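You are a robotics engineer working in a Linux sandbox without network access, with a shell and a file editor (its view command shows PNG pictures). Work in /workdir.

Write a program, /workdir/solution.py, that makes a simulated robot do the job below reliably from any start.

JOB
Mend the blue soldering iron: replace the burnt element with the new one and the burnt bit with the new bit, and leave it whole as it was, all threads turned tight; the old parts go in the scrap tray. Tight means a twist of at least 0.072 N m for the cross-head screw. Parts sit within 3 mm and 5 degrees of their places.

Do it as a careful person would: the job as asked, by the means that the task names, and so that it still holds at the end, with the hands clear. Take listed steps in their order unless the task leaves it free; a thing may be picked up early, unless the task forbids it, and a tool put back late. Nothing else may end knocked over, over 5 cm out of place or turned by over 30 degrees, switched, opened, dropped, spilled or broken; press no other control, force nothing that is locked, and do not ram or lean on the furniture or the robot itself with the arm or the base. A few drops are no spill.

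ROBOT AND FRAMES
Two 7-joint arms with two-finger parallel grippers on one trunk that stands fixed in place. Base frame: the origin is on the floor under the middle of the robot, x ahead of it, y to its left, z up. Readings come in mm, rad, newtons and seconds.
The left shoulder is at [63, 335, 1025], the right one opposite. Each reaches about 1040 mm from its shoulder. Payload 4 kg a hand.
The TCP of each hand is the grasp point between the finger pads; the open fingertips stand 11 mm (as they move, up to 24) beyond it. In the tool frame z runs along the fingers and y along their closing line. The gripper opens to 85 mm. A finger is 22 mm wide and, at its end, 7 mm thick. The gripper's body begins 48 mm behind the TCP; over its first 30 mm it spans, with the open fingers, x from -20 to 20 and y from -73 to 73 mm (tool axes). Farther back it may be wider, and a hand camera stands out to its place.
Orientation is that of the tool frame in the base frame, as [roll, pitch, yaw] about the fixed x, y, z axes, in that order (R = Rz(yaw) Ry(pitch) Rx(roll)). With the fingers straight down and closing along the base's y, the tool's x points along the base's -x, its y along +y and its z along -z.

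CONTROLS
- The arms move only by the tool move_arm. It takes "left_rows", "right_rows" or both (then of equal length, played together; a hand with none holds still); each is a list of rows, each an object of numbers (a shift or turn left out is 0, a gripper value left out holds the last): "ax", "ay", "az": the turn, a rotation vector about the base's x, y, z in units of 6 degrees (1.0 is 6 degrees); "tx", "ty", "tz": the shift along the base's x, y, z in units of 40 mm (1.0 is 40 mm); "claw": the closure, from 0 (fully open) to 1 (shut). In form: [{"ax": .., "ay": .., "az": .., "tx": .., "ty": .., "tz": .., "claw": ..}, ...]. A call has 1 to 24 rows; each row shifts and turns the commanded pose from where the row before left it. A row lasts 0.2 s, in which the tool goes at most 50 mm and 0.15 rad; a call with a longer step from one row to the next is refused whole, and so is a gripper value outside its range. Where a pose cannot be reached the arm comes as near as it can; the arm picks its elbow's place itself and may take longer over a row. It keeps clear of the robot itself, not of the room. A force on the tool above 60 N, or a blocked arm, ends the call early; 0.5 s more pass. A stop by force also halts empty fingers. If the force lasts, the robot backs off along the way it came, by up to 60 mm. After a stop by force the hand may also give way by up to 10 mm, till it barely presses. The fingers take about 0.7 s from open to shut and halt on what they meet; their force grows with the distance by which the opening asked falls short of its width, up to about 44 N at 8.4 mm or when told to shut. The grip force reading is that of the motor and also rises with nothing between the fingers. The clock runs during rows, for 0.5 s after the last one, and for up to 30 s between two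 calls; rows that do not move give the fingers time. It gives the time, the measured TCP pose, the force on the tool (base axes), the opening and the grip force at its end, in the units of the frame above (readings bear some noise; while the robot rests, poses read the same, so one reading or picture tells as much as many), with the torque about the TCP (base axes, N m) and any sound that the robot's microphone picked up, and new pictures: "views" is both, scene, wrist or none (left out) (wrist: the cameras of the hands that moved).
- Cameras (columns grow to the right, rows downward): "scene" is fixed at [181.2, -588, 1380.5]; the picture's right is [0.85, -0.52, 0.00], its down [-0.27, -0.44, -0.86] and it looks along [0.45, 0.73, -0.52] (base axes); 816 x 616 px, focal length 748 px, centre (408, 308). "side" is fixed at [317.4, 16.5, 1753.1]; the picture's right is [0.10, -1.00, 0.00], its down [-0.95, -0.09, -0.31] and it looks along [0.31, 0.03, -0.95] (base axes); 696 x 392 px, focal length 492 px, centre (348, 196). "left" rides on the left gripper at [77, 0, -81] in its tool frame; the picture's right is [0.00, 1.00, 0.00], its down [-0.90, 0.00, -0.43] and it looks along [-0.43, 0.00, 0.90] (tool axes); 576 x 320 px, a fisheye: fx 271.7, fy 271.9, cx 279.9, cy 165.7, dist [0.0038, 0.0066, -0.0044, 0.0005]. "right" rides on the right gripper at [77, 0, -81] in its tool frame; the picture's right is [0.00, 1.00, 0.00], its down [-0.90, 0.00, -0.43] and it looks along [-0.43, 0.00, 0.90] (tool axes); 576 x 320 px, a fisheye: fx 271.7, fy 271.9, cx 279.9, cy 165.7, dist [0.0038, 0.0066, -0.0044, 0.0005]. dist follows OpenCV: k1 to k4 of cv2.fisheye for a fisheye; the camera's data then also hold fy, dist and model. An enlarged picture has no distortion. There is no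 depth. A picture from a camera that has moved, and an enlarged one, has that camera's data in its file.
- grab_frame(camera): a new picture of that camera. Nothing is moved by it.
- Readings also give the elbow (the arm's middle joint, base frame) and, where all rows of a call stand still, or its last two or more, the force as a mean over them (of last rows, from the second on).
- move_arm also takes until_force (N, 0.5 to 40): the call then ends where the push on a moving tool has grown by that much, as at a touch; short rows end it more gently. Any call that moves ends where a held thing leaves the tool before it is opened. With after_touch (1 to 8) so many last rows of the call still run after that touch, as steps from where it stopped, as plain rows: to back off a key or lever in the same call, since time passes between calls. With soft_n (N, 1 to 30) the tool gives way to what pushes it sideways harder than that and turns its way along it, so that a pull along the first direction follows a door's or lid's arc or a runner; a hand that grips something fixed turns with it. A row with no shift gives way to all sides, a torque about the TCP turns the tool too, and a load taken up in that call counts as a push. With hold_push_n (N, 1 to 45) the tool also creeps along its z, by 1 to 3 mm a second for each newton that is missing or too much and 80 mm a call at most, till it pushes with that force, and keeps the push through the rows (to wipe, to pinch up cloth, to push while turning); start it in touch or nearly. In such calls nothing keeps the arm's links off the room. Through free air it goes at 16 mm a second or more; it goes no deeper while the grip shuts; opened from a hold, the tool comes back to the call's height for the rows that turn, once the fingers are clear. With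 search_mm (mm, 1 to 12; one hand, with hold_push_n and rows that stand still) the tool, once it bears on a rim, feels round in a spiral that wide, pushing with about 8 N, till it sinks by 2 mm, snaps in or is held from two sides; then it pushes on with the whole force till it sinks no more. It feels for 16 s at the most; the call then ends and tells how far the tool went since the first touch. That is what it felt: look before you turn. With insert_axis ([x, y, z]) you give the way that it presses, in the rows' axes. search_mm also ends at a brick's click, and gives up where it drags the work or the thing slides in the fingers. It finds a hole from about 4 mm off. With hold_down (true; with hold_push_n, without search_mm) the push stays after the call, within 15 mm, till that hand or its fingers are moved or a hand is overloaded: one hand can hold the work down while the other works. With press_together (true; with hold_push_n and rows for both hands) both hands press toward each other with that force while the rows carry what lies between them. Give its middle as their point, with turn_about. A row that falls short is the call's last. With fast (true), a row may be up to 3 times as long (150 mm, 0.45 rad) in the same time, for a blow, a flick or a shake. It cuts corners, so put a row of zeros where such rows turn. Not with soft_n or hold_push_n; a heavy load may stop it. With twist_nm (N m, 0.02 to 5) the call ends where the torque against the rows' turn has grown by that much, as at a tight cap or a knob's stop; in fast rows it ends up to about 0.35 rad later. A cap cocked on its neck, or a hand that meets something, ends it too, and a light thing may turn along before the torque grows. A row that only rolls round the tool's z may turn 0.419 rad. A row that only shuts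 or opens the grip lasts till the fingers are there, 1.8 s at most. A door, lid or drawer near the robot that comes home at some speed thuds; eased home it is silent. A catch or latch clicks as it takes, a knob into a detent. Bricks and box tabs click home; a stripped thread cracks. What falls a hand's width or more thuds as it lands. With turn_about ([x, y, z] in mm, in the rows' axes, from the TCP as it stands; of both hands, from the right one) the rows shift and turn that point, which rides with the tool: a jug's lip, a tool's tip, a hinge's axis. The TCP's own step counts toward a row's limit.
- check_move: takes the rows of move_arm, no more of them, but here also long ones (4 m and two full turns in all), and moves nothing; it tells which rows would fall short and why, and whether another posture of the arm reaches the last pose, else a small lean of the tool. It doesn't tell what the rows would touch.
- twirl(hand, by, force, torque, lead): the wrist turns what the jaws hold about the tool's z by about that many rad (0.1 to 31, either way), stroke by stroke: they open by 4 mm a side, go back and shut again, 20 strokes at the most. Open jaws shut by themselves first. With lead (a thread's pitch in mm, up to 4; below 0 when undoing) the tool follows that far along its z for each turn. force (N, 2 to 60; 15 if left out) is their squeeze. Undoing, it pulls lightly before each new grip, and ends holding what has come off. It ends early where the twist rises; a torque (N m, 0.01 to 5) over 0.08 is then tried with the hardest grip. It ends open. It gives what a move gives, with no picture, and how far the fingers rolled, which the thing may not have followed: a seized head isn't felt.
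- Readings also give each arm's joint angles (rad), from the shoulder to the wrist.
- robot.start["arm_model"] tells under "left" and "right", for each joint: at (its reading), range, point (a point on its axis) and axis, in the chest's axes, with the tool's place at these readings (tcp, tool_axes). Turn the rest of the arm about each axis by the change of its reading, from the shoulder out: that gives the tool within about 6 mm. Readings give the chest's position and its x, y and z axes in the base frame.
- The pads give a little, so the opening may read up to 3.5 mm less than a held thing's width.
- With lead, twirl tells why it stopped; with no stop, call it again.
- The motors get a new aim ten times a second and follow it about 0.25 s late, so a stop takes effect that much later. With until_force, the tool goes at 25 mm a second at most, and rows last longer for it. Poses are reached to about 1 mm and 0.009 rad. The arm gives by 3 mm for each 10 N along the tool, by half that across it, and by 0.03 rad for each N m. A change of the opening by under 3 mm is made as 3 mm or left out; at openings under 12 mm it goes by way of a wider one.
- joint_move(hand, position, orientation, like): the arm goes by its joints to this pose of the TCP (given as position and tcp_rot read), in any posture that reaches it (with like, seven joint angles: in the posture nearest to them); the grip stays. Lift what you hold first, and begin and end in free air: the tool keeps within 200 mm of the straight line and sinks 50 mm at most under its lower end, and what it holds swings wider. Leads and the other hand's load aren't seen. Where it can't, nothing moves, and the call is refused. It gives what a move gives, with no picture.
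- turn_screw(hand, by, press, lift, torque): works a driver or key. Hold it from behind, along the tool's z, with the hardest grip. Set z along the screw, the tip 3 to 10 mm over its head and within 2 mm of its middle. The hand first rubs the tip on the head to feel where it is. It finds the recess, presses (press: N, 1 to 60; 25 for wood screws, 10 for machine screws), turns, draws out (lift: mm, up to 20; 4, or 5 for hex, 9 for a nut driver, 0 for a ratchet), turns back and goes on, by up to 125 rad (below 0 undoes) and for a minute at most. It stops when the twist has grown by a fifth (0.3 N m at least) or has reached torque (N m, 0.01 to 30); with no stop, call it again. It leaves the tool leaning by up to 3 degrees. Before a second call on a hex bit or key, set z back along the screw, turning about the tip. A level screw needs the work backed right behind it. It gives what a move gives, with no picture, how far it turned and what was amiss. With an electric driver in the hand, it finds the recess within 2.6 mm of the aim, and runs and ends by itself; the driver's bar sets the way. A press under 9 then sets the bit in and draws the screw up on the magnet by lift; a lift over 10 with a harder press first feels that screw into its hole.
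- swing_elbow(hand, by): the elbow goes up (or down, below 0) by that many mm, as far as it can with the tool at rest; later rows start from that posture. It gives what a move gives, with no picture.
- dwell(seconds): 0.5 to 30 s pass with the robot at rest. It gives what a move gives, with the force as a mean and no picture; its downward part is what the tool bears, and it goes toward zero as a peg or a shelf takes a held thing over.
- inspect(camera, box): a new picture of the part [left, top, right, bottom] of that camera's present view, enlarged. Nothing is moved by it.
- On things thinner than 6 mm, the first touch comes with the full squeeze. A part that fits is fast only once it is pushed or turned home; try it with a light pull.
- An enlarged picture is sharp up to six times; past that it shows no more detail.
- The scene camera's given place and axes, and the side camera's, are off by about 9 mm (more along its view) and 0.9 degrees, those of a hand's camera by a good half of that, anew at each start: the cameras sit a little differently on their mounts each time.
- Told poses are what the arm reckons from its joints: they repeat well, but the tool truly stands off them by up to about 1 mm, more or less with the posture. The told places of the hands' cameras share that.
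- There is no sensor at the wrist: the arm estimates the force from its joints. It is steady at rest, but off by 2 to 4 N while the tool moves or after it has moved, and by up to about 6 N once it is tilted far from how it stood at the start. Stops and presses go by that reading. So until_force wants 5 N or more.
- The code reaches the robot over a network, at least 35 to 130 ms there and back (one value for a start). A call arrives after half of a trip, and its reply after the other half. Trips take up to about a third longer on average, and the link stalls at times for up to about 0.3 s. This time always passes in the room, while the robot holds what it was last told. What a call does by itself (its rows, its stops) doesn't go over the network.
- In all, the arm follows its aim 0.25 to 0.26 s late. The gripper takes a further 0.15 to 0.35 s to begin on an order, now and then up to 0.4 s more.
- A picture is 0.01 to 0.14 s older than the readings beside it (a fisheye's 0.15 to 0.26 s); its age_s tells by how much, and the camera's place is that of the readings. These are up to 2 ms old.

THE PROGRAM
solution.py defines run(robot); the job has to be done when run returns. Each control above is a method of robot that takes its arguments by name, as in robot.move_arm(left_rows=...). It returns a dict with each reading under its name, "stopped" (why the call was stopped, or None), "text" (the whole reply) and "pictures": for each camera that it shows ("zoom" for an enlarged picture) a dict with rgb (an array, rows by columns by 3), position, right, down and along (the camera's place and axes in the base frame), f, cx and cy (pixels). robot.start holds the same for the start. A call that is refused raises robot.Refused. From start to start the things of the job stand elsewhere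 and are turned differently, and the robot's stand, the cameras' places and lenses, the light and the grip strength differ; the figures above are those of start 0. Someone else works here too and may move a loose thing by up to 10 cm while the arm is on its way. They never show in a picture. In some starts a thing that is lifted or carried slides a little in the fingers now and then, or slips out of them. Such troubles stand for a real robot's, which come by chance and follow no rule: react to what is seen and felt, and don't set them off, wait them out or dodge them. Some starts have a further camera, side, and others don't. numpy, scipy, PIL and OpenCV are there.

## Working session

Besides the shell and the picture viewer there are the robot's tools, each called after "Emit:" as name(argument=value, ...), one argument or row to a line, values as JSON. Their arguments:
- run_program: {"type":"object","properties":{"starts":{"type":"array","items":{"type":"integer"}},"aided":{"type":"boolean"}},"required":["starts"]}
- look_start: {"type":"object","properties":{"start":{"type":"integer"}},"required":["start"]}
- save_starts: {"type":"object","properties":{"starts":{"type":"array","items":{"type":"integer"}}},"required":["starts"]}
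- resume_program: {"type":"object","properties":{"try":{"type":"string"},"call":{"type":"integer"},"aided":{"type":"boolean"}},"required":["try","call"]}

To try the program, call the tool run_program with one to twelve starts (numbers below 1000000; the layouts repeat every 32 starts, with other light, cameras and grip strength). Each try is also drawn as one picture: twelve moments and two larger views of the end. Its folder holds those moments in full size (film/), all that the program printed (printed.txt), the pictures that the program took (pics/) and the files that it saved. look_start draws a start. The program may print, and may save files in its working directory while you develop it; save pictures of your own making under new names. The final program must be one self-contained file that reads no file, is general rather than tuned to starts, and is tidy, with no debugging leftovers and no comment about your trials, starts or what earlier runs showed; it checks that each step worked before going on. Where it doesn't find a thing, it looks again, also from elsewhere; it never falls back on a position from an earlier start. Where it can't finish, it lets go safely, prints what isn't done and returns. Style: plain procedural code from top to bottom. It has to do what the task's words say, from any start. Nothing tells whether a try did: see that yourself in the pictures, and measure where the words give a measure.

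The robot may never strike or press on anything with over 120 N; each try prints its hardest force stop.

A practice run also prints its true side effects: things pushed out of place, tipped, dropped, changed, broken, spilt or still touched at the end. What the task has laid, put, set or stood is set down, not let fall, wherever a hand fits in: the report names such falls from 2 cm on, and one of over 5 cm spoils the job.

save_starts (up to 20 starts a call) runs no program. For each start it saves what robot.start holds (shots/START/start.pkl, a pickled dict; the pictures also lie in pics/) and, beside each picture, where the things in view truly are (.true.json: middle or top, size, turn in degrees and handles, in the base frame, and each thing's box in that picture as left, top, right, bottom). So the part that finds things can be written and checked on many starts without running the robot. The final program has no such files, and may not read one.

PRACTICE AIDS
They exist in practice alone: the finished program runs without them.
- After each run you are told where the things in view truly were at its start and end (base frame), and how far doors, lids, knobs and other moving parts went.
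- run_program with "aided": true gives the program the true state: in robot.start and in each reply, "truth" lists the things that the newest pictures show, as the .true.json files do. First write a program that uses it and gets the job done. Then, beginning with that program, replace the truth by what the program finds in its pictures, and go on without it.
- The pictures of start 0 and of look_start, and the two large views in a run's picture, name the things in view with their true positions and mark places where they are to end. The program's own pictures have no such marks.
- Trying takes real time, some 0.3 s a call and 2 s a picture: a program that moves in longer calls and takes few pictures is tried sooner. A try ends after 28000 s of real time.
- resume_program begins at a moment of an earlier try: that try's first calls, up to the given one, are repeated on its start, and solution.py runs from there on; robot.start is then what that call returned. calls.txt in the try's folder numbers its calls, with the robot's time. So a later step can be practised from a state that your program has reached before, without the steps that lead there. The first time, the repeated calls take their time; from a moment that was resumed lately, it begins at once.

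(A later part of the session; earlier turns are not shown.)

View /workdir/tmp/a.png

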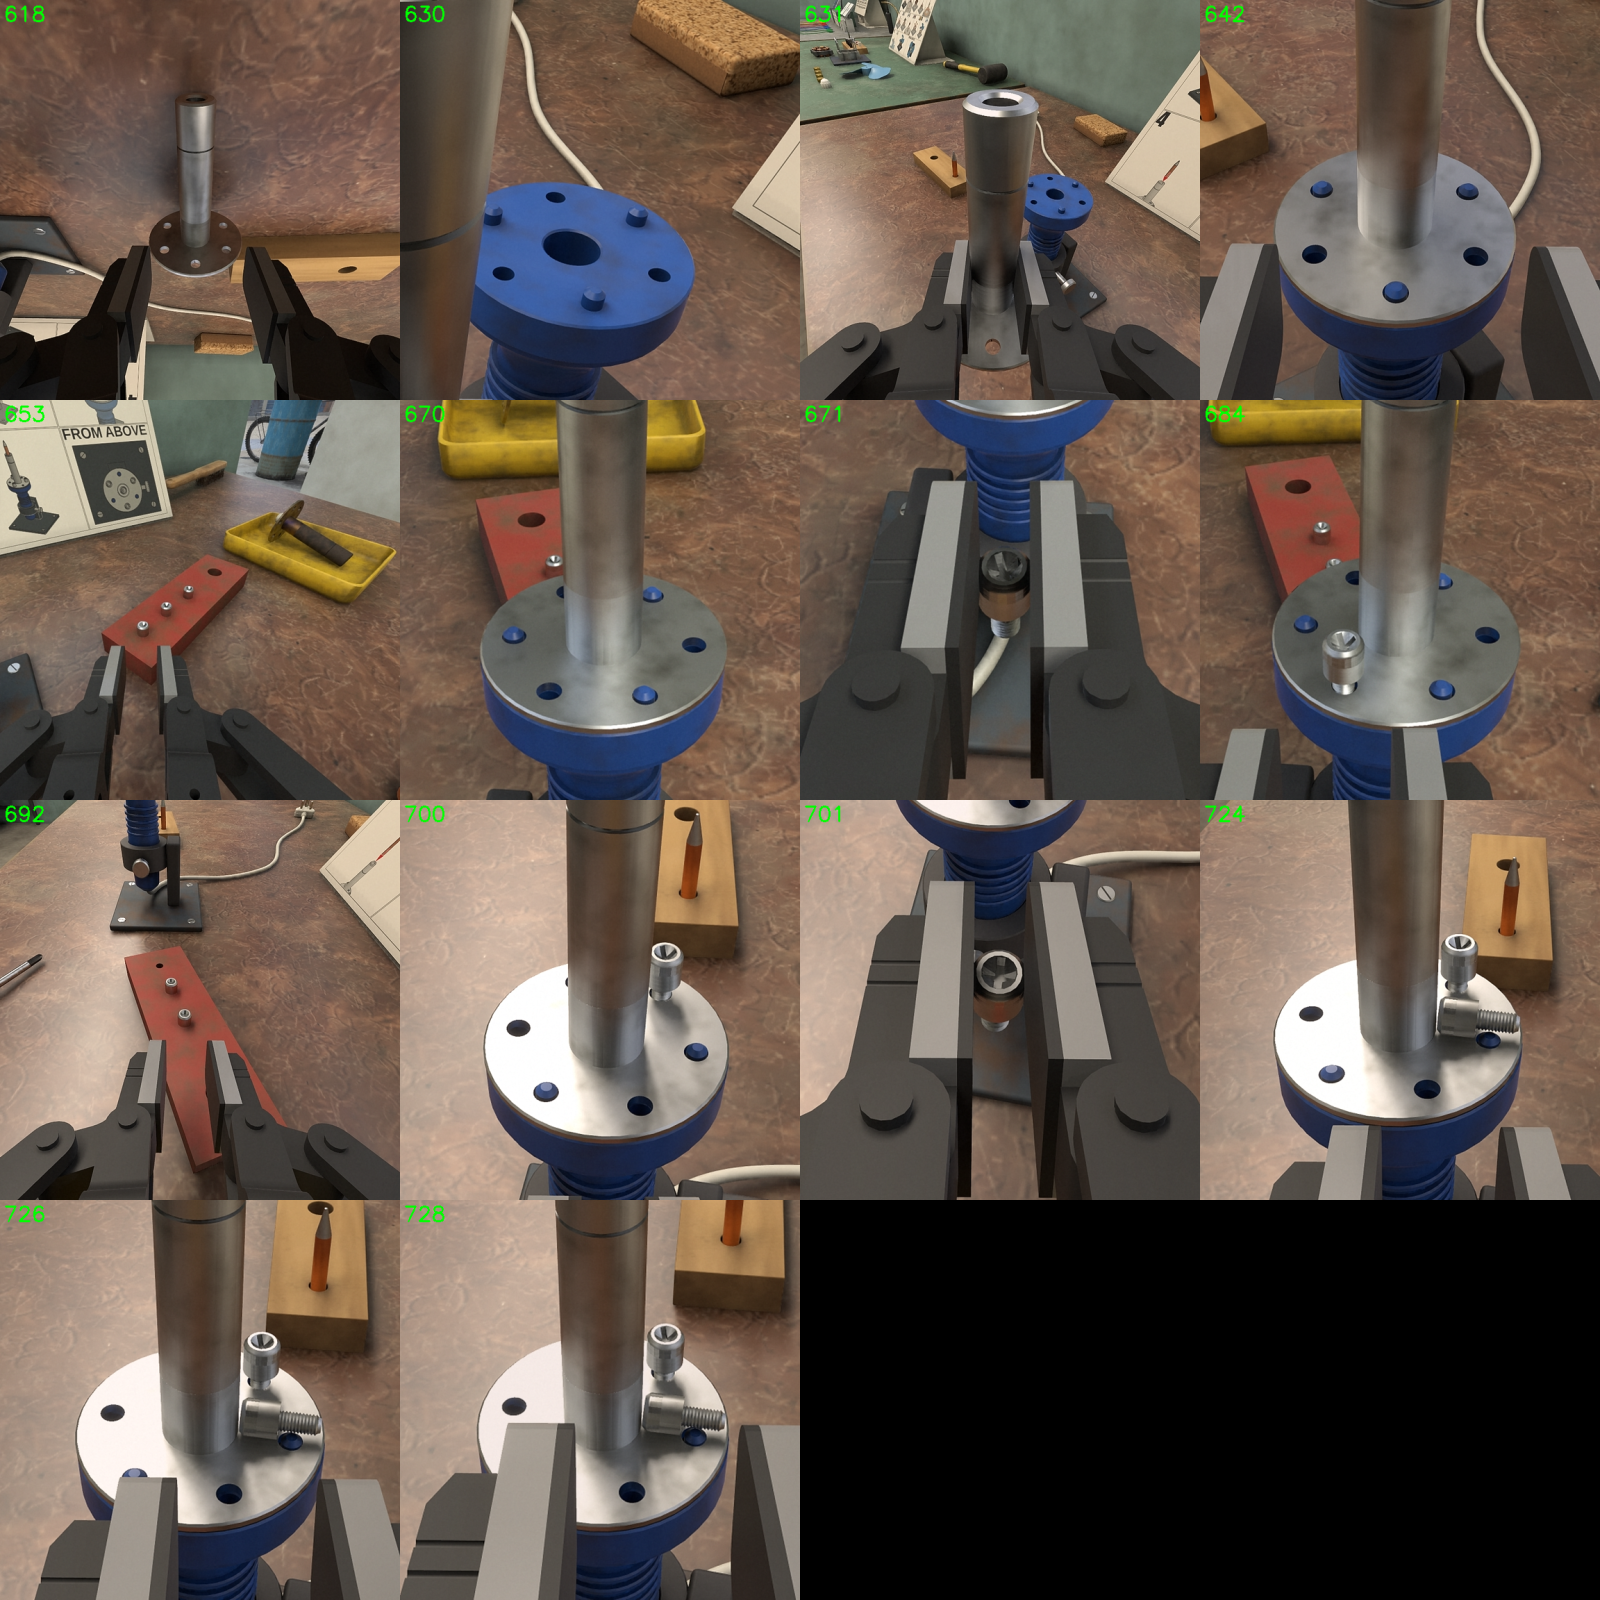

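```bash
cd /workdir; sed -n 668,730p runs/058_start1027/calls.txt | cut -c1-200; cat src/dev.py; cat drops.py
```

```text
668 1401.0 s joint_move
669 1402.7 s joint_move
670 1403.1 s inspect
671 1403.7 s inspect
672 1404.6 s move_arm
673 1408.0 s move_arm
674 1408.8 s move_arm
675 1409.6 s move_arm
676 1410.3 s move_arm
677 1411.1 s move_arm
678 1411.9 s move_arm
679 1413.8 s move_arm
680 1415.0 s move_arm
681 1416.6 s move_arm
682 1417.4 s move_arm
683 1418.7 s move_arm
684 1419.1 s inspect
685 1422.4 s joint_move
686 1425.4 s joint_move
687 1428.4 s joint_move
688 1431.4 s joint_move
689 1434.8 s move_arm
690 1438.3 s joint_move
691 1441.5 s joint_move
692 1441.8 s inspect
693 1444.0 s move_arm
694 1445.8 s move_arm
695 1446.6 s move_arm
696 1447.4 s move_arm
697 1448.7 s move_arm
698 1450.5 s move_arm
699 1452.0 s joint_move
700 1452.4 s inspect
701 1453.0 s inspect
702 1453.9 s move_arm
703 1457.3 s move_arm
704 1458.1 s move_arm
705 1458.9 s move_arm
706 1459.6 s move_arm
707 1460.4 s move_arm
708 1461.9 s move_arm
709 1462.9 s move_arm
710 1463.7 s move_arm
711 1464.5 s move_arm
712 1465.2 s move_arm
713 1466.0 s move_arm
714 1466.8 s move_arm
715 1468.2 s move_arm
716 1469.2 s move_arm
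717 1469.9 s move_arm
718 1470.7 s move_arm
719 1471.5 s move_arm
720 1472.8 s move_arm
721 1473.7 s move_arm
722 1475.4 s move_arm
723 1476.9 s joint_move
724 1477.3 s inspect
725 1479.6 s move_arm
726 1480.1 s inspect
727 1482.4 s move_arm
728 1482.8 s inspect
729 1485.6 s joint_move
730 1488.1 s joint_move


# ================= development only
import pickle
np.set_printoptions(precision=2, suppress=True, linewidth=200)
TRUE = {}
PEEK = False
LOG = []
MOVES = []
_call = call
def call(name, **args):
    if time.time() > state.get('until', 1e18): state['until'] = 1e18; raise TimeUp()
    r = _call(name, **args)
    state['calls'] = state.get('calls', 0) + 1
    seen = {}
    for t in r.get('truth') or []:
        seen.setdefault(t['name'], []).append(t)
    TRUE.update(seen)
    if 'left_position' in r and name != 'inspect': MOVES.append((state['calls'], name, r['time_s'], {k: r[k] for k in r if k.startswith(('left_', 'right_'))}))
    if r.get('stopped'): print('   STOP', state['calls'], name, r['stopped'].replace('the force on the tool changed by as much as was asked','TOUCH').split('; the commanded')[0][:130])
    extra = [l for l in r['text'].split('\n') if not l.startswith(('left_', 'right_', 'chest', 'time_s', 'stopped', 'truth', 'left joints', 'right joints', 'stops so far')) and l.strip()]
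    if extra and name not in ('inspect', 'grab_frame'): print('   TEXT', name, [e[:200] for e in extra])
    return r
_snap = snap
def snap(hand, box):
    before = state['now']['time_s']
    v = _snap(hand, box)
    if state['now']['time_s'] == before and not state.get('warned'): print('INSPECT HAS NO READINGS'); state['warned'] = 1
    v['n'] = state['calls']; v['tag'] = state.get('tag'); v['true'] = {k: list(t) for k, t in TRUE.items()}
    v['things'] = dict(things); v['hosts'] = dict(hosts); v['held'] = dict(held)
    LOG.append(dict(v, rgb=cv2.imencode('.jpg', v['rgb'], [cv2.IMWRITE_JPEG_QUALITY, 97, cv2.IMWRITE_JPEG_SAMPLING_FACTOR, cv2.IMWRITE_JPEG_SAMPLING_FACTOR_444])[1]))
    return v
def say(tag, h):
    print(tag, 'c', state['calls'], 't', state['now']['time_s'], h, pose(h)[0], 'F', reading(h, 'wrist_force'), 'M', reading(h, 'moment'), 'w', width(h), 'q', reading(h, 'joint angles'))
def dump():
    keys = ('hand', 'tool', 'opening', 'f', 'centre', 'rgb', 'n', 'tag', 'true', 'things', 'held', 'posture', 'box', 'hosts')
    pickle.dump(dict(views=[{k: v[k] for k in keys} for v in LOG], true=TRUE, moves=MOVES, hosts=hosts, stations=[v['n'] for v in stations], searches=SEARCHES, revisits=REVISITS, state={k: v for k, v in state.items() if k not in ('robot', 'now', 'first views')},
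                     now={k: v for k, v in state['now'].items() if k != 'pictures'}, things=things, held=held), open('D.pkl', 'wb'))
_log = open('log.txt', 'w')
def print(*a, **k):
    _log.write(' '.join(str(v) for v in a) + '\n'); _log.flush()
def nearest(name, xy):
    return min(TRUE[name], key=lambda t: np.hypot(*(np.array(t['centre'][:2]) - xy[:2])))
def _fmt(x):
    if isinstance(x, tuple) and len(x) == 2 and isinstance(x[1], np.ndarray) and x[1].shape == (3, 3):
        return '<%s z%s>' % (np.round(x[0], 1), np.round(x[1][:, 2], 3))
    if isinstance(x, np.ndarray) and x.ndim == 2: return ''
    if isinstance(x, dict): return 'view%s' % x.get('n') if 'rgb' in x else str(x)
    if isinstance(x, (list, tuple)): return '(' + ','.join(_fmt(v) for v in x[:4]) + (',..)' if len(x) > 4 else ')')
    if isinstance(x, (float, np.floating)): return '%.2f' % x
    return str(x)
_depth = [0]
def trace(name, after=None, args=True, pre=False):
    f = globals()[name]
    def g(*a, **k):
        if pre: print(' ' * _depth[0] + '>' + name, _fmt(a) if args else '', 'c', state.get('calls'), 't', state['now']['time_s'])
        _depth[0] += 1
        try: r = f(*a, **k)
        finally: _depth[0] -= 1
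        if not pre or r is not None or after: print(' ' * _depth[0] + name, _fmt(a) if args and not pre else '', '->', _fmt(r), after(r, *a, **k) if after else '')
        return r
    globals()[name] = g
FITS = []
_refine = refine
def refine(views, parts, spread):
    r = _refine(views, parts, spread)
    if not state.get('searching') and parts[0][0] != 'pad':
        FITS.append(([v['n'] for v in views], [v['tool'] for v in views], parts, tuple(spread), r, dict(things), {h: (n, join(pose(h), g)) for h, (n, g) in held.items()}))
        print(' ' * _depth[0] + 'fit#%d' % (len(FITS) - 1), 'v', [v['n'] for v in views], [k for k, _ in parts[:2]], 'q %.2f' % r[1], 'd', (r[0][0] - parts[0][1][0]) @ parts[0][1][1], np.degrees(turn_between(parts[0][1][1], r[0][1])) @ parts[0][1][1])
    return r
_search = search
def search(*a):
    state['searching'] = True
    r = _search(*a)
    state['searching'] = False
    clue = a[4]['n'] if len(a) > 4 and a[4] else None
    SEARCHES.append(([v['n'] for v in a[0]], a[1], a[2], a[3], clue, r, dict(things), dict(hosts), state.get('tag')))
    print(' ' * _depth[0] + 'search#%d' % (len(SEARCHES) - 1), a[1][0][0], [v['n'] for v in a[0]][:3], np.round(a[2]), np.round(a[3]), clue, _fmt(r))
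    return r
SEARCHES, REVISITS = [], []
_changes = changes
def changes(before, view):
    r = _changes(before, view); REVISITS.append((before['n'], view['n']))
    print(' ' * _depth[0] + 'revisit', before['n'], view['n'], int(r.sum()))
    return r
class TimeUp(Exception): pass
_rate = rate_routes
_begin = begin_route
def begin_route(hand, routes, opening, skip=(), extra=0, near=None, limit=12):
    c, p = _rate(hand, routes, opening, skip, near); b = int(np.argmin(c + extra))
    if c[b] > 2.5: print(' ' * _depth[0] + 'route', hand, b, 'cost %.1f' % c[b], routes[b][0][0], p[b])
    globals()['rate_routes'] = lambda *a: (c, p)
    try: return _begin(hand, routes, opening, skip, extra, None, limit)
    finally: globals()['rate_routes'] = _rate
TN = {'old bit': 'burnt bit', 'old element': 'burnt element', 'driver': 'cross screwdriver'}
def truth(name, p):
    n = 'cross-head screw' if 'screw' in name else TN.get(name, name)
    if n not in TRUE: return ''
    t = nearest(n, p); return 'TRUE %s %s tilt %s yaw %s' % (t['centre'], t.get('foot_top_z'), t.get('tilt'), t.get('yaw'))
def hf(h): return join(pose(h), held[h][1]) if h in held else None
for n in ('take', 'lay_in_the_open', 'set_in_the_open', 'deliver', 'pass_driver', 'drive', 'hunt'): trace(n, pre=True, args=n != 'deliver')
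trace('choose_grip', args=False)
trace('grip_and_lift', args=False, after=lambda r, h, *a: 'w %s F %s' % (width(h), reading(h, 'wrist_force')))
trace('lower_into', args=False, after=lambda r, h, g, d: 'foot-goal %s F %s %s' % (hf(h)[0] - g[0], reading(h, 'wrist_force'), truth(held[h][0], g[0])))
trace('stroke', args=False, after=lambda r, n, *a, **k: 't %s %s' % (state['now']['time_s'], truth(n, things[n][0])))
_spin = spin_driver
def spin_driver(axis, degrees, rise=0, **how):
    if rise: print('  pressed', 'tip-head', (place(pose('left'), driver_tip()) - place(things[state['screw']], (0, 0, 19))), 'F', reading('left', 'wrist_force'), 'M', reading('left', 'moment'), how, 'undone %.2f' % undone[state['screw']])
    r = _spin(axis, degrees, rise, **how)
    if rise and PEEK:
        look('right', place(things[state['screw']], (0, 0, 20)), 20); print('  PEEK', state['calls'], truth(state['screw'], things[state['screw']][0]), truth('driver', things[state['screw']][0]))
    if rise: print('  spun', 'tip-head', (place(pose('left'), driver_tip()) - place(things[state['screw']], (0, 0, 19))), 'F', reading('left', 'wrist_force'), 'M', reading('left', 'moment'))
    return r
_drive = drive
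def drive(name, way):
    state['screw'] = name
    return _drive(name, way)
_js = joint_step
def joint_step(hand, angles):
    r = _js(hand, angles)
    if not r: print('  JOINT STEP FAILED', hand, reading(hand, 'joint angles'), angles)
    if r and hand in held and np.linalg.norm(pose(hand)[0] - state['lifted']) > 50: force_drop(hand, 'way')
    return r
trace('take_stations', args=False, after=lambda r, *a: 'lean %.1f' % np.degrees(np.arccos(-r[2, 2])))
trace('confirm')
trace('watch', args=False, after=lambda r, *a: 'tip %s grip %s' % (driver_tip(), place(held['left'][1], (0, 0, 43))))
DROPS = {}
def force_drop(hand, when):
    if state['tag'] == 'survey': return
    key = (int(state['tag']), when)
    plan = DROPS.get(str([round(v) for v in state['robot'].start['left_position']]), [])
    if hand in held and key in plan:
        plan.remove(key)
        print('FORCED DROP', key, held[hand][0], hf(hand)[0])
        set_fingers(hand, 50); call('dwell', seconds=1)
        if (key[0], 'fake') in plan:
            name = held.pop(hand)[0]; put_on(name, 'iron', screw_seat(name, LOOSE)); park(hand); raise Fake()
        check_grip(hand, 'left the tool')
class Fake(Exception): pass
_gl = grip_and_lift
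def grip_and_lift(hand, *a):
    r = _gl(hand, *a)
    state['lifted'] = pose(hand)[0]
    if r: force_drop(hand, 'lift')
    return r
_sg = see_grasp
def see_grasp(hand, *a, **k):
    force_drop(hand, 'route')
    return _sg(hand, *a, **k)
_hunt = hunt
def hunt(name, *p):
    try: _hunt(name, *p)
    finally: print('HUNTED', name, _fmt(things.get(name)), [(t['centre'], t['tilt'], t['yaw']) for t in TRUE.get('cross-head screw' if 'screw' in name else TN.get(name, name), [])])
_dump = dump
def dump():
    _dump(); pickle.dump(FITS, open('F.pkl', 'wb'))
def traced(step):
    def g(*a):
        import traceback
        try: return step(*a)
        except Exception:
            print(traceback.format_exc()[-900:]); dump(); raise
    return g
def run(robot):
    import traceback, copy
    t0 = time.time()
    state.update(robot=robot, now=robot.start, bench=745.0, mounts=dict.fromkeys(HANDS, MOUNT), calls=0)
    first = 0; lost = []
    if RESUME:
        first = RESUME[1]; s, a, b, c = pickle.load(open('/workdir/runs/%s/cp%d.pkl' % RESUME, 'rb'))
        state.update(s); things.update(a); hosts.update(b); held.update(c)
    else: state['arms'] = robot.start['arm_model']
    try:
        for k, (title, step, args) in enumerate(steps()):
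            if k < first or k in SKIP: continue
            if k > LAST: break
            pickle.dump(({k: v for k, v in state.items() if k not in ('robot', 'now', 'first views')}, things, hosts, held), open('cp%d.pkl' % k, 'wb'))
            print('=== step', k, title, 'call', state['calls'], 't', state['now']['time_s'], 'real', int(time.time() - t0))
            state['tag'] = 'survey' if k == 0 else str(k)
            drill = str([round(v) for v in robot.start['left_position']]) in DROPS
            if drill:
                if k == 11 and any('screw' in str(n) for n in lost) or args and args[0] in lost: continue
                if time.time() - t0 > 5000: break
                state['until'] = time.time() + (2000 if k in (2, 11) else 900)
                try: ok = attempt(title, traced(step), args)
                except Fake: ok = True
                except TimeUp: ok = False; print('TIME UP'); clear_hands()
                state['until'] = 1e18; dump()
                if not ok:
                    print('GAVE UP'); lost.append(args and args[0])
                    if k in (0, 2, 7) or k in (3, 4, 5, 6) and hosts.get(args[0]) == 'iron': break
            elif not attempt(title, traced(step), args): print('GAVE UP'); break
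        print('=== END call', state['calls'], 't', state['now']['time_s'], 'real', int(time.time() - t0))
        pickle.dump(({k: v for k, v in state.items() if k not in ('robot', 'now', 'first views')}, things, hosts, held), open('cpend.pkl', 'wb'))
    except Exception:
        print(traceback.format_exc()[-1500:])
    dump()
```

```bash
cd /workdir && cat src/p4.py src/p5.py; nproc; ls runs/058_start1027/pics | head -8; cat t_d5.py
```

```text
# ---------------------------------------------------------------- fitting shapes to pictures

@functools.lru_cache(None)
def sample_shape(kind, spacing):
    """Points and tangents on a shape's edges; heights, radii and slopes on its round wall."""
    shape = SHAPES[kind]
    points, tangents, wall = [np.empty((0, 3))], [np.empty((0, 3))], [np.empty((0, 3))]
    for x, y, z, radius in shape.get("rims", []) + (shape.get("details", []) if spacing < 4 else []):
        angles = np.linspace(0, 2 * np.pi, int(6 * radius / spacing + 12 / max(spacing, 2)), endpoint=False)
        out = np.c_[np.cos(angles), np.sin(angles), 0 * angles]
        points.append(out * radius + (x, y, z))
        tangents.append(np.cross(UP, out))
    for a, b in np.array(shape.get("edges", ()), float):
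        points.append(np.linspace(a, b, 2 * int(np.linalg.norm(b - a) / spacing) + 3)[1::2])
        tangents.append(unit(b - a) + 0 * points[-1])
    profile = np.array(shape.get("profile", ()), float)
    for a, b in zip(profile, profile[1:]):
        if b[0] - a[0] > 2.5:
            steps = np.linspace(a, b, 2 * int((b[0] - a[0] + 4) / spacing) + 3)[1::2]
            wall.append(np.c_[steps, np.full(len(steps), (b[1] - a[1]) / (b[0] - a[0]))])
    return np.vstack(points), np.vstack(tangents), np.vstack(wall).T


def outline(view, kind, positions, axes, spacing):
    """For many poses of a shape: the points of its edges and silhouette, their pixels and the lines' normals there."""
    points, tangents, (z, radius, slope) = sample_shape(kind, spacing)
    eye = ((camera(view)[0] - positions)[:, None] @ axes)[:, 0]
    cosine = (radius - slope * (z - eye[:, 2:])) / np.hypot(eye[:, :1], eye[:, 1:2])
    points, tangents = [np.tile(points, (len(eye), 1, 1))], [np.tile(tangents, (len(eye), 1, 1))]
    for sign in (-1, 1):
        angle = np.arctan2(eye[:, 1:2], eye[:, :1]) + sign * np.arccos(np.clip(cosine, -1, 1))
        out = np.stack([np.cos(angle), np.sin(angle), 0 * angle], -1)
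        points.append(out * radius[:, None] + z[:, None] * UP)
        tangents.append((out * slope[:, None] + UP) * (np.abs(cosine) < 0.9)[..., None])
    points = np.concatenate(points, 1) @ np.swapaxes(axes, 1, 2) + positions[:, None]
    pixels = project(view, points)
    along = project(view, points + np.concatenate(tangents, 1) @ np.swapaxes(axes, 1, 2)) - pixels
    return points, pixels, along[..., ::-1] * (1, -1) / (np.linalg.norm(along, axis=-1, keepdims=True) + 1e-6)


def behind_fingers(view, points):
    start = place(invert(view["tool"]), points)
    way = state["mounts"][view["hand"]][0] - start
    tip, half = fingertip(view["opening"]), view["opening"] / 2
    hidden = np.zeros(points.shape[:-1], bool)
    for low, high in (((-11.6, half + 1, tip - 39), (11.6, half + 9, tip - 1)),
                      ((-11.6, half + 8, tip - 39), (11.6, half + 17, tip - 7)),
                      ((-21, half + 1, -90), (21, 76, tip - 39)),
                      ((-38, 0, -120), (38, 45, -55))):
        for mirror in ((1, 1, 1), (1, -1, 1)):
            cuts = (np.array([low, high])[:, None] * mirror - start.reshape(-1, 3)) / (way.reshape(-1, 3) + 1e-9)
            hidden |= (np.maximum(cuts.min(0).max(1), 0) < np.minimum(cuts.max(0).min(1), 1)).reshape(hidden.shape)
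    return hidden


def behind_part(view, points, kind, frame):
    if kind in ("rack", "spares"):
        return (np.abs(place(invert(frame), points)) < (68, 24, 21.5)).all(1)
    if "profile" not in SHAPES[kind]:
        return np.zeros(len(points), bool)
    z, radius = np.array(SHAPES[kind]["profile"], float).T
    start = place(invert(frame), points)
    way = place(invert(frame), camera(view)[0]) - start
    nearest = np.maximum(-(start * way)[:, :2].sum(1) / (way * way)[:, :2].sum(1), 0.003)
    shares = np.c_[(z - start[:, 2:]) / way[:, 2:], nearest]
    limit = np.c_[np.tile(radius, (len(points), 1)), np.interp(start[:, 2] + nearest * way[:, 2], z, radius, 0, 0)]
    out = np.linalg.norm(start[:, None, :2] + shares[..., None] * way[:, None, :2], axis=-1)
    return ((out < limit - 0.3) & (shares > 0.002) & (shares < 1)).any(1)


def sample(image, pixels):
    flat = np.resize(np.clip(pixels, -9, 9999).astype(np.float32), (pixels.size // 2000 + 1, 1000, 2))
    values = cv2.remap(image, flat, None, cv2.INTER_LINEAR).reshape(-1, image.shape[2])
    return values[:pixels.size // 2].reshape(pixels.shape[:-1] + image.shape[2:])


def doubled(normals):
    return np.stack([normals[..., 0] ** 2 - normals[..., 1] ** 2, 2 * normals[..., 0] * normals[..., 1]], -1)


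def blurred(view, blur):
    return cv2.GaussianBlur(view["rgb"].astype(np.float32), (0, 0), float(np.clip(blur, 1, 15)))


def edge_map(view, blur):
    """The direction of the picture's edges as a doubled angle, at a blur of so many pixels."""
    blur = 1.4 ** round(np.log(np.clip(blur, 1, 15)) / np.log(1.4))
    if blur not in view:
        gy, gx = np.gradient(np.sqrt(blurred(view, blur) + 10) * blur, axis=(0, 1))
        view[blur] = (np.dstack([(gx * gx - gy * gy).sum(2), 2 * (gx * gy).sum(2)])
                      / ((gx * gx + gy * gy).sum(2, keepdims=True) + 0.5))
    return view[blur]


def carried(parts, frame):
    """The parts, moved as one body till the first has that pose."""
    return [(parts[0][0], frame)] + [(kind, join(frame, join(invert(parts[0][1]), own))) for kind, own in parts[1:]]


def fit(views, parts, spread, move):
    """Better a move of the parts, so that their outline lies on the edges in the views; gives what refine gives."""
    origin = parts[0][1]
    others = [(kind_of(name), frame) for name, frame in things.items()]
    others += [(kind_of(name), join(pose(hand), grasp)) for hand, (name, grasp) in held.items()
               if kind_of(name) not in dict(parts)]
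    others = [(kind, frame) for kind, frame in others
              if all(kind != k or np.linalg.norm(frame[0] - f[0]) > 25 for k, f in parts)]
    for reach in np.geomspace(1.5, 0.35, 6):
        frame = join(origin, (move[:3], turn(move[3:])))
        moved = carried(parts, frame)
        rates, offsets, weights, scales, shares = [], [], [], [], []
        for view in views:
            lines = [outline(view, kind, f[0][None], f[1][None], 1.5) for kind, f in moved]
            points, pixels, normals = (np.vstack([line[k][0] for line in lines]) for k in range(3))
            shown = normals.any(1) & (pixels > 5).all(1) & (pixels < np.array(view["rgb"].shape[1::-1]) - 6).all(1)
            if parts[0][0] != "pad":
                shown &= ~behind_fingers(view, points)
            for kind, f in moved + others:
                shown &= ~behind_part(view, points, kind, f)
            points, pixels, normals = points[shown], pixels[shown], normals[shown]
            if len(points) < 8:
                continue
            eye, facing = camera(view)
            zoom = view["f"] / ((points - eye) @ facing[:, 2])
            push = np.c_[normals, -((pixels - view["centre"]) * normals).sum(1) / view["f"]] @ facing.T
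            offset, weight = nearest_edges(view, pixels, normals, max(2, reach * zoom.mean()))
            rates.append(np.c_[push @ origin[1], np.cross(points - frame[0], push) @ origin[1]])
            offsets.append(offset / zoom)
            weights.append(weight)
            scales.append(np.maximum(0.2, 0.8 / zoom))
            # Lines that overlap count once.
            shares.append(1 / (np.linalg.norm(pixels[:, None] - pixels, axis=2) < 0.8 * zoom).sum(1))
        if not rates:
            return origin, 0
        rates, offsets, weights, scales, shares = map(np.concatenate, (rates, offsets, weights, scales, shares))
        step = np.zeros(6)
        for scale in np.geomspace(reach, reach / 4, 5):
            trust = weights / (1 + ((offsets - rates @ step) / np.maximum(scale, scales)) ** 2) ** 2 / (4 * scales) ** 2
            step = np.linalg.solve(rates.T @ (rates * trust[:, None]) + np.diag(spread ** -2),
                                   rates.T @ (trust * offsets) - move / spread ** 2)
        move = move + step
    agree = (shares * weights) @ (np.abs(offsets - rates @ step) < 1.5 * scales)
    return join(origin, (move[:3], turn(move[3:]))), agree / max(shares.sum() + 10, 0.25 * len(shown))


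def nearest_edges(view, pixels, normals, reach):
    """How far the best edge lies from each pixel along its normal, and how clear it is."""
    image, edges = blurred(view, 1), edge_map(view, 1)
    steps = np.arange(-reach - 1, reach + 1.01, 0.5)
    across = pixels[:, None] + normals[:, None] * steps[:, None]
    cut = sum(sample(image, across + k * normals[:, None, ::-1] * (1, -1)) for k in (-1.5, 0, 1.5)) / 3
    slope = np.linalg.norm(cut[:, 2:] - cut[:, :-2], axis=2) / np.sqrt(cut[:, 1:-1].mean(2) + 10)
    peak = (slope[:, 1:-1] >= slope[:, 2:]) & (slope[:, 1:-1] > slope[:, :-2])
    merit = np.sqrt(slope[:, 1:-1]) * peak * np.exp(-(steps[2:-2] / reach) ** 2)
    best, each = merit.argmax(1) + 1, np.arange(len(pixels))
    a, b, c = (slope[each, best + k] for k in (-1, 0, 1))
    offset = steps[best + 1] + np.clip(0.25 * (a - c) / np.minimum(a - 2 * b + c, -1e-6), -0.25, 0.25)
    straight = (unit(sample(edges, across[each, best + 1]) + 1e-9) * doubled(normals)).sum(1) > 0.7
    return offset, np.clip(b / 0.8, 0, 1) * peak.any(1) * straight


def rate_poses(views, parts, positions, axes, slack, spacing):
    """How well edges run along the parts' outlines, to within slack, for many poses of the first part."""
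    score = np.zeros(len(positions))
    for view in views:
        seen = np.flatnonzero((np.abs(project(view, positions) - 288) < 288 + 1e9 * (len(positions) < 999)).all(1))
        for some in np.array_split(seen, len(seen) // 3000 + 1) if len(seen) else ():
            edges = edge_map(view, 0.6 * slack * view["f"]
                             / np.linalg.norm(positions[seen[::50]] - camera(view)[0], axis=1).mean())
            for kind, (offset, turned) in carried(parts, (np.zeros(3), np.eye(3))):
                _, pixels, normals = outline(view, kind, positions[some] + axes[some] @ offset,
                                             axes[some] @ turned, spacing)
                score[some] += (sample(edges, pixels) * doubled(normals)).sum((1, 2))
    return score


def refine(views, parts, spread):
    """Move parts as one body, by about spread (mm and degrees, in the first part's axes), onto the edges in the views.

    Gives the first part's pose and the share of the visible outline that lies on edges.
    """
    origin, dice = parts[0][1], np.random.default_rng(0)
    spread = np.maximum(spread, 1e-3) * np.repeat([1, np.pi / 180], 3)
    moves, stride = np.zeros((1, 6)), 1.0
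    for slack in np.geomspace(max(spread[:3].max() / 2, 0.6), 0.5, 3):
        moves = np.vstack([moves, moves[dice.integers(len(moves), size=500)] + dice.normal(size=(500, 6)) * stride])
        shifts, turns = np.split(moves * spread, 2, 1)
        score = rate_poses(views, parts, place(origin, shifts), origin[1] @ turn(turns), slack, max(3, 2 * slack))
        moves = moves[np.argsort(0.01 * score.max() * (moves ** 2).sum(1) - score)[:15]]
        stride *= 0.4
    return fit(views, parts, spread, moves[0] * spread)


def rate_colour(views, points, colour, blur):
    """Above 0 where the views mostly show that colour."""
    score = np.zeros(len(points))
    for view in views:
        rgb = sample(blurred(view, blur * view["f"] / np.linalg.norm(points - camera(view)[0], axis=1).mean()),
                     project(view, points))
        off = np.linalg.norm(-np.diff(np.log(rgb + 5)) - COLOURS[colour][:2], axis=1) / COLOURS[colour][2]
        score += np.maximum(1 - off ** 2, -0.3) * (rgb.min(1) > 0) * ~behind_fingers(view, points)
    return score


def changes(before, view):
    """Where a view shows something that an earlier one from the same pose did not, the known things aside."""
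    pixels = np.dstack(np.meshgrid(*map(np.arange, view["rgb"].shape[1::-1])))
    earlier = project(before, on_level(view, pixels, state["bench"]))
    now, then = np.log(blurred(view, 1) + 10), np.log(sample(blurred(before, 1), earlier) + 10)
    then += np.median(now - then, (0, 1))
    then += cv2.GaussianBlur(np.clip(now - then, -0.15, 0.15), (0, 0), 10)      # shade and glare
    slack = np.ones((5, 5))
    new = np.maximum(now - cv2.dilate(then, slack), cv2.erode(then, slack) - now).max(2) > 0.1
    unmoved = [name for name in TOPS.keys() & things.keys() if close(things[name], state["first places"][name], 6, 4)]
    levels = np.array([on_level(view, pixels[2::4, 2::4], state["bench"] + rise)
                       for rise in np.linspace(2, 16, 24) ** 2])
    off_iron = levels - things["iron"][0]
    known = gaps(levels, 0, unmoved + group("iron") + ["leaflet"], bench=False) < 2
    known |= (np.linalg.norm(off_iron[..., :2], axis=-1) < 34) & (off_iron[..., 2] > -20)
    known = known.any(0) | behind_fingers(view, levels[0]) | (levels[0, ..., 0] < BENCH_EDGE)
    known = cv2.resize(cv2.dilate(known.astype(np.uint8), np.ones((3, 3))), new.shape[::-1])
    return (new & (known == 0) & (earlier > 5).all(2)
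            & (earlier < np.array(new.shape[::-1]) - 6).all(2)).astype(np.uint8)


def rate_change(clue, points):
    """1 for the points that lie where a view, the clue, shows something new, else 0."""
    if not clue:
        return np.ones(points.shape[:-1])
    return sample(np.float32(cv2.dilate(clue["changes"], np.ones((7, 7))))[..., None], project(clue, points))[..., 0]


@functools.lru_cache(None)
def screw_surface():
    """Points on a screw, about its middle; their normals; and whether they are on the thread."""
    profile = np.array([(0, 0), (0, 2.4), (9.5, 2.4), (9.5, 4.5), (18, 4.5), (19, 3.5), (19, 2.8), (16, 0)])
    out = np.array([heading(degrees) for degrees in range(0, 360, 5)])
    rings = [(z, radius, *unit(b - a)) for a, b in zip(profile, profile[1:])
             for z, radius in np.linspace(a, b, int(3 * np.linalg.norm(b - a)) + 2)]
    z, radius, rise, spread = np.repeat(rings, len(out), 0).T[..., None]
    out = np.tile(out, (len(rings), 1))
    return out * radius + (z - 9.5) * UP, out * rise - spread * UP, ((z < 9.5) & (rise > 0)).ravel()


def screw_image(axes, way):
    """How grey a screw looks from a direction, cast on the level of its middle at a pixel to the mm; and its mask."""
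    points, normals, thread = screw_surface()
    points, halfway = points @ axes.T, unit(way + UP) @ axes
    facing = normals @ halfway
    facing[thread] = np.hypot(np.maximum(facing[thread], 0), 0.9 * halfway[2])
    grey = np.clip((facing - 0.6) / 0.3, -0.25, 1) * np.where(thread, 0.72, 1)
    order = np.argsort(points @ way)
    columns, rows = np.clip(2 * (points - np.outer(points[:, 2], way / way[2]))[order, :2] + 41, 0, 81).astype(int).T
    image = np.zeros((82, 82, 2), np.float32)
    image[rows, columns] = np.c_[grey[order], np.ones_like(grey)]
    image, cover = cv2.split(cv2.resize(cv2.GaussianBlur(image, (0, 0), 1.2), (41, 41), interpolation=cv2.INTER_AREA))
    return image, cv2.dilate((cover > 0.3).astype(np.uint8), cv2.getStructuringElement(cv2.MORPH_ELLIPSE, (9, 9)))


def match_screw(views, grid, free):
    """The likeliest pose of a loose screw on the free places of a grid, and its quality.

    Its edges are too faint to go by: only the faces that mirror the ceiling are grey, the others mirror the bench.
    """
    inner, found = np.s_[20:-20, 20:-20], []
    for tilt, height, yaws in ((0, 9.5, [0]), (180, 9.5, [0]), (90, 4.5, range(0, 360, 6))):
        middles = grid + height * UP
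        greys = [np.sqrt(sample(blurred(view, 1), project(view, middles))) @ np.float32((-0.6, 0, 1)) for view in views]
        for axes in (about(UP, yaw) @ about(Y, tilt) for yaw in yaws):
            score = 0
            for view, grey in zip(views, greys):
                image, mask = screw_image(axes, unit(camera(view)[0] - grid.mean((0, 1))))
                match = cv2.matchTemplate(grey, image, cv2.TM_CCOEFF_NORMED, mask=mask)
                score += np.where(np.abs(match) < 0.99, match, 0) * (free & (grey != 0))[inner]
            found.append((score.max() / len(views) - 0.15, middles[inner].reshape(-1, 3)[score.argmax()], axes))
    quality, middle, axes = max(found, key=lambda each: each[0])
    axes = axes if abs(axes[2, 2]) < 0.7 else about(Y, 180)     # upright, it is gripped low whichever end is up
    return (middle - 9.5 * axes[:, 2], axes), quality


def refine_loose(views, parts, spread):
    """Refine the pose of a thing that rests on the bench, turning it about its middle.

    A lying bit's flanks mirror the bench, so its edges at a coarser blur count for its quality too.
    """
    kind, frame = parts[0]
    body = [("pivot", join(frame, (np.array(SHAPES[kind]["spot"]), np.eye(3)))), *parts]
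    pivot, quality = refine(views, body, spread)
    frame = carried(body, pivot)[1][1]
    if kind == "bit":
        coarse = rate_poses(views, parts, frame[0][None], frame[1][None], 2, 2.5)[0] / len(views) / 65
        quality = max(quality, (quality + coarse) / 2)
    return frame, quality


def search(views, parts, middle, reach, clue=None):
    """Find parts, the first of which rests on the bench within reach (x, y) of middle; gives what refine gives.

    Other known things of the same shape are passed over. With a clue, the part has to lie where that shows a change.
    """
    kind, shape = parts[0][0], SHAPES[parts[0][0]]
    spot, grain, found = np.array(shape["spot"], float), shape["grain"], [(None, 0)]
    reach = np.add(reach, 20 * (kind == "screw"))
    grid = np.dstack(np.meshgrid(*[np.arange(m - r, m + r, grain) for m, r in zip(middle, reach)], [state["bench"]]))
    for name in TOPS.keys() & things.keys() if kind in THICKNESS else ():
        offset, half, top = TOPS[name]
        on_top = (np.abs(place(invert(things[name]), grid)[..., :2] - offset) < half).all(2)
        grid[on_top, 2] += top * (kind != "element" or top < 10)
    free = (grid[..., 0] > BENCH_EDGE) & (rate_change(clue, grid + 5 * UP) > 0)
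    for name, frame in things.items():
        if kind_of(name) == kind and frame is not parts[0][1]:
            free &= np.linalg.norm((grid - place(frame, spot))[..., :2], axis=2) > min(0.6 * shape["size"], 50)
    if kind == "screw":
        return match_screw(views, grid, free)
    for tilt, height, colour in shape["rests"]:
        if kind == "element" and max(quality for _, quality in found) > 0.65:
            break
        anchors = grid[free] + height * UP
        if colour:
            score = rate_colour(views, anchors, colour, grain / 3)
            anchors = anchors[np.argsort(-score)[:min(3000, (score > 0).sum())]]
        notch = 100 * grain / shape["size"]
        yaws = np.arange(0, 360, notch / (np.sin(np.radians(tilt)) or 1)) if colour or tilt else (0, 60)
        axes = np.tile([about(UP, yaw) @ about(Y, tilt) for yaw in yaws], (len(anchors), 1, 1))
        positions = np.repeat(anchors, len(yaws), 0) - axes @ spot
        if clue:
            cover = sum(rate_change(clue, positions + z * axes[:, :, 2]) for z in np.linspace(2, 1.1 * spot[2], 10))
            positions, axes = (each[cover >= max(cover.max(initial=0) - 1, 5)] for each in (positions, axes))
        keep = np.argsort(-rate_poses(views, parts, positions, axes, grain, 4 * grain))[:2000]
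        positions, axes = positions[keep], axes[keep]
        score = rate_poses(views, parts, positions, axes, 0.8 * grain, grain)
        for _ in range(min(6, len(score))):
            guess = positions[score.argmax()], axes[score.argmax()]
            apart = np.linalg.norm(positions - guess[0], axis=1) + 30 * np.linalg.norm(axes - guess[1], axis=(1, 2))
            score[apart < 5 * grain] = -1e9
            near = sorted(views, key=lambda view: np.abs(project(view, place(guess, spot)) - (288, 230)).max())[:3]
            spread = ((2, grain / 1.5, 5, notch / 2, 4, 0) if tilt
                      else (grain / 1.5, grain / 1.5, 2, 0, 0, 15 if "profile" in shape else 3))
            found.append(refine_loose(near, carried(parts, guess), spread))
            if "edges" in shape:        # it looks much the same from both ends
                found.append(refine(near, carried(parts, spun(found[-1][0], 180)), (1, 1, 1, 0, 0, 1)))
    return max(found, key=lambda each: each[1])


# ---------------------------------------------------------------- calibrating the hands' cameras

def bench_matches(views):
    """Spots of the bench's grain that two views share, as (view, pixels, view, pixels)."""
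    sift, found, pairs = cv2.SIFT_create(3000, contrastThreshold=0.005), [], []
    grid = np.dstack(np.meshgrid(np.arange(380, 880.0), np.arange(-650, 650.0), [state["bench"]]))
    for view in views:
        pixels = project(view, grid).astype(np.float32)
        flat = cv2.remap(cv2.cvtColor(view["rgb"], cv2.COLOR_RGB2GRAY), pixels, None, cv2.INTER_LINEAR)
        inside = (pixels > 5).all(2) & (pixels < (570, 350)).all(2)
        keys, marks = sift.detectAndCompute(flat, inside.astype(np.uint8))
        spots = np.array([key.pt for key in keys]).reshape(-1, 2)
        if len(spots) > 15:
            found.append((view, spots, marks, project(view, np.c_[spots, 0 * spots[:, 0]] + grid[0, 0])))
    for a, b in itertools.combinations(found, 2):
        near = (np.linalg.norm(a[1][:, None] - b[1], axis=2) < 60).astype(np.uint8)
        same = [(m[0].queryIdx, m[0].trainIdx) for m in cv2.BFMatcher().knnMatch(a[2], b[2], 2, mask=near)
                if len(m) == 2 and m[0].distance < 0.7 * m[1].distance]
        if len(same) > 15:
            i, j = np.array(same).T
            good = cv2.findHomography(a[1][i], b[1][j], cv2.RANSAC, 1.0)[1].ravel() > 0
            if good.sum() > 15:
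                pairs.append((a[0], a[3][i[good]], b[0], b[3][j[good]]))
    return pairs


def find_pads(view):
    """Where the middle of the finger pads is seen, in the camera's axes, and where it is, in the tool's."""
    middle = np.array([11, 0, fingertip(view["opening"]) - 20.5])
    frame = join(view["tool"], (middle, np.eye(3)))
    parts = [("pad", shifted(frame, frame[1][:, 1] * s * (view["opening"] / 2 + 4.1))) for s in (-1, 1)]
    found, quality = refine([view], parts, (1.5, 1, 3, 0, 0, 0))
    return place(invert(camera(view)), frame[0] + found[0] - parts[0][1][0]), middle, quality


def calibrate(hand, views, pad_views):
    """Find how the camera sits on the hand, from the bench's grain and the finger pads; gives the bench's height."""
    pairs, pads = bench_matches(views), []
    if len(pairs) < 3:
        raise Failed("the %s camera could not be calibrated" % hand)

    def misfit(x):
        mount = state["mounts"][hand] = MOUNT[0] + x[:3], about(x[3:6], 1) @ MOUNT[1]
        grain = [(on_level(a, p, x[6]) - on_level(b, q, x[6])).ravel() * (200 / (200 + len(p))) for a, p, b, q in pairs]
        fingers = [np.tile(place(mount, seen) - middle, 100) for seen, middle, quality in pads if quality > 0.35]
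        return np.concatenate(grain + fingers + [x[:3] / 3])

    x = np.r_[np.zeros(6), state["bench"]]
    for _ in range(3):
        x = least_squares(misfit, x, loss="soft_l1", f_scale=0.5).x
        misfit(x)
        pads[:] = [find_pads(view) for view in pad_views]
    return x[6]
2
000_left.json
000_left.png
000_right.json
000_right.png
000_scene.json
000_scene.png
000_side.json
000_side.png
exec(open('/workdir/fv.py').read())
fload('055_start1020')
def pose(h): return state['tool']
held['left']='driver',upright((0,0,-43))
v=fview(203,'left',31); state['tool']=v['tool']; look=lambda *a:v; print(see_grasp('left'),driver_tip())
things['iron']=upright((625,20,882)); put_on('old element','iron',upright(ELEMENT_SEAT))
for n in SCREWS: put_on(n,'iron',screw_seat(n,TIGHT))
def iron(n,h): return refine([fview(n,h,31 if h=='left' else 60)],parts_of(group('iron')),(2,2,2,0,0,0.7))[0]
seen=iron(206,'right'); move_group(group('iron'),iron(207,'left'))
def w(n,spread):
    v=fview(n,'right',60); v['tool']=shifted(v['tool'],things['iron'][0]-seen[0])
    q=[fit_grasp('left',v,k*np.array(spread))[1] for k in (1,2.5)]; ok=see_tip(v,spread); print(n,np.array(q),ok,driver_tip(),place(held['left'][1],43*UP),driver_sits_well()); return ok
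S=(2.5,0.05,3,0.02,1.5,0)
state['tool']=fview(207,'left')['tool']; axis=-state['tool'][1][:,2]; w(208,S)
state['tool']=fview(211,'left')['tool']; w(212,S)
def spin(d):
    t=place(pose('left'),driver_tip()); R=about(axis,d); state['tool']=(t+R@(pose('left')[0]-t),R@pose('left')[1])
spin(-90); s=np.array((0.05,1,0.05,0.5,0.02,0))
for n in (214,215,216):
    if w(n,s): break
    s=s*1.5
spin(-90); w(218,S)
```

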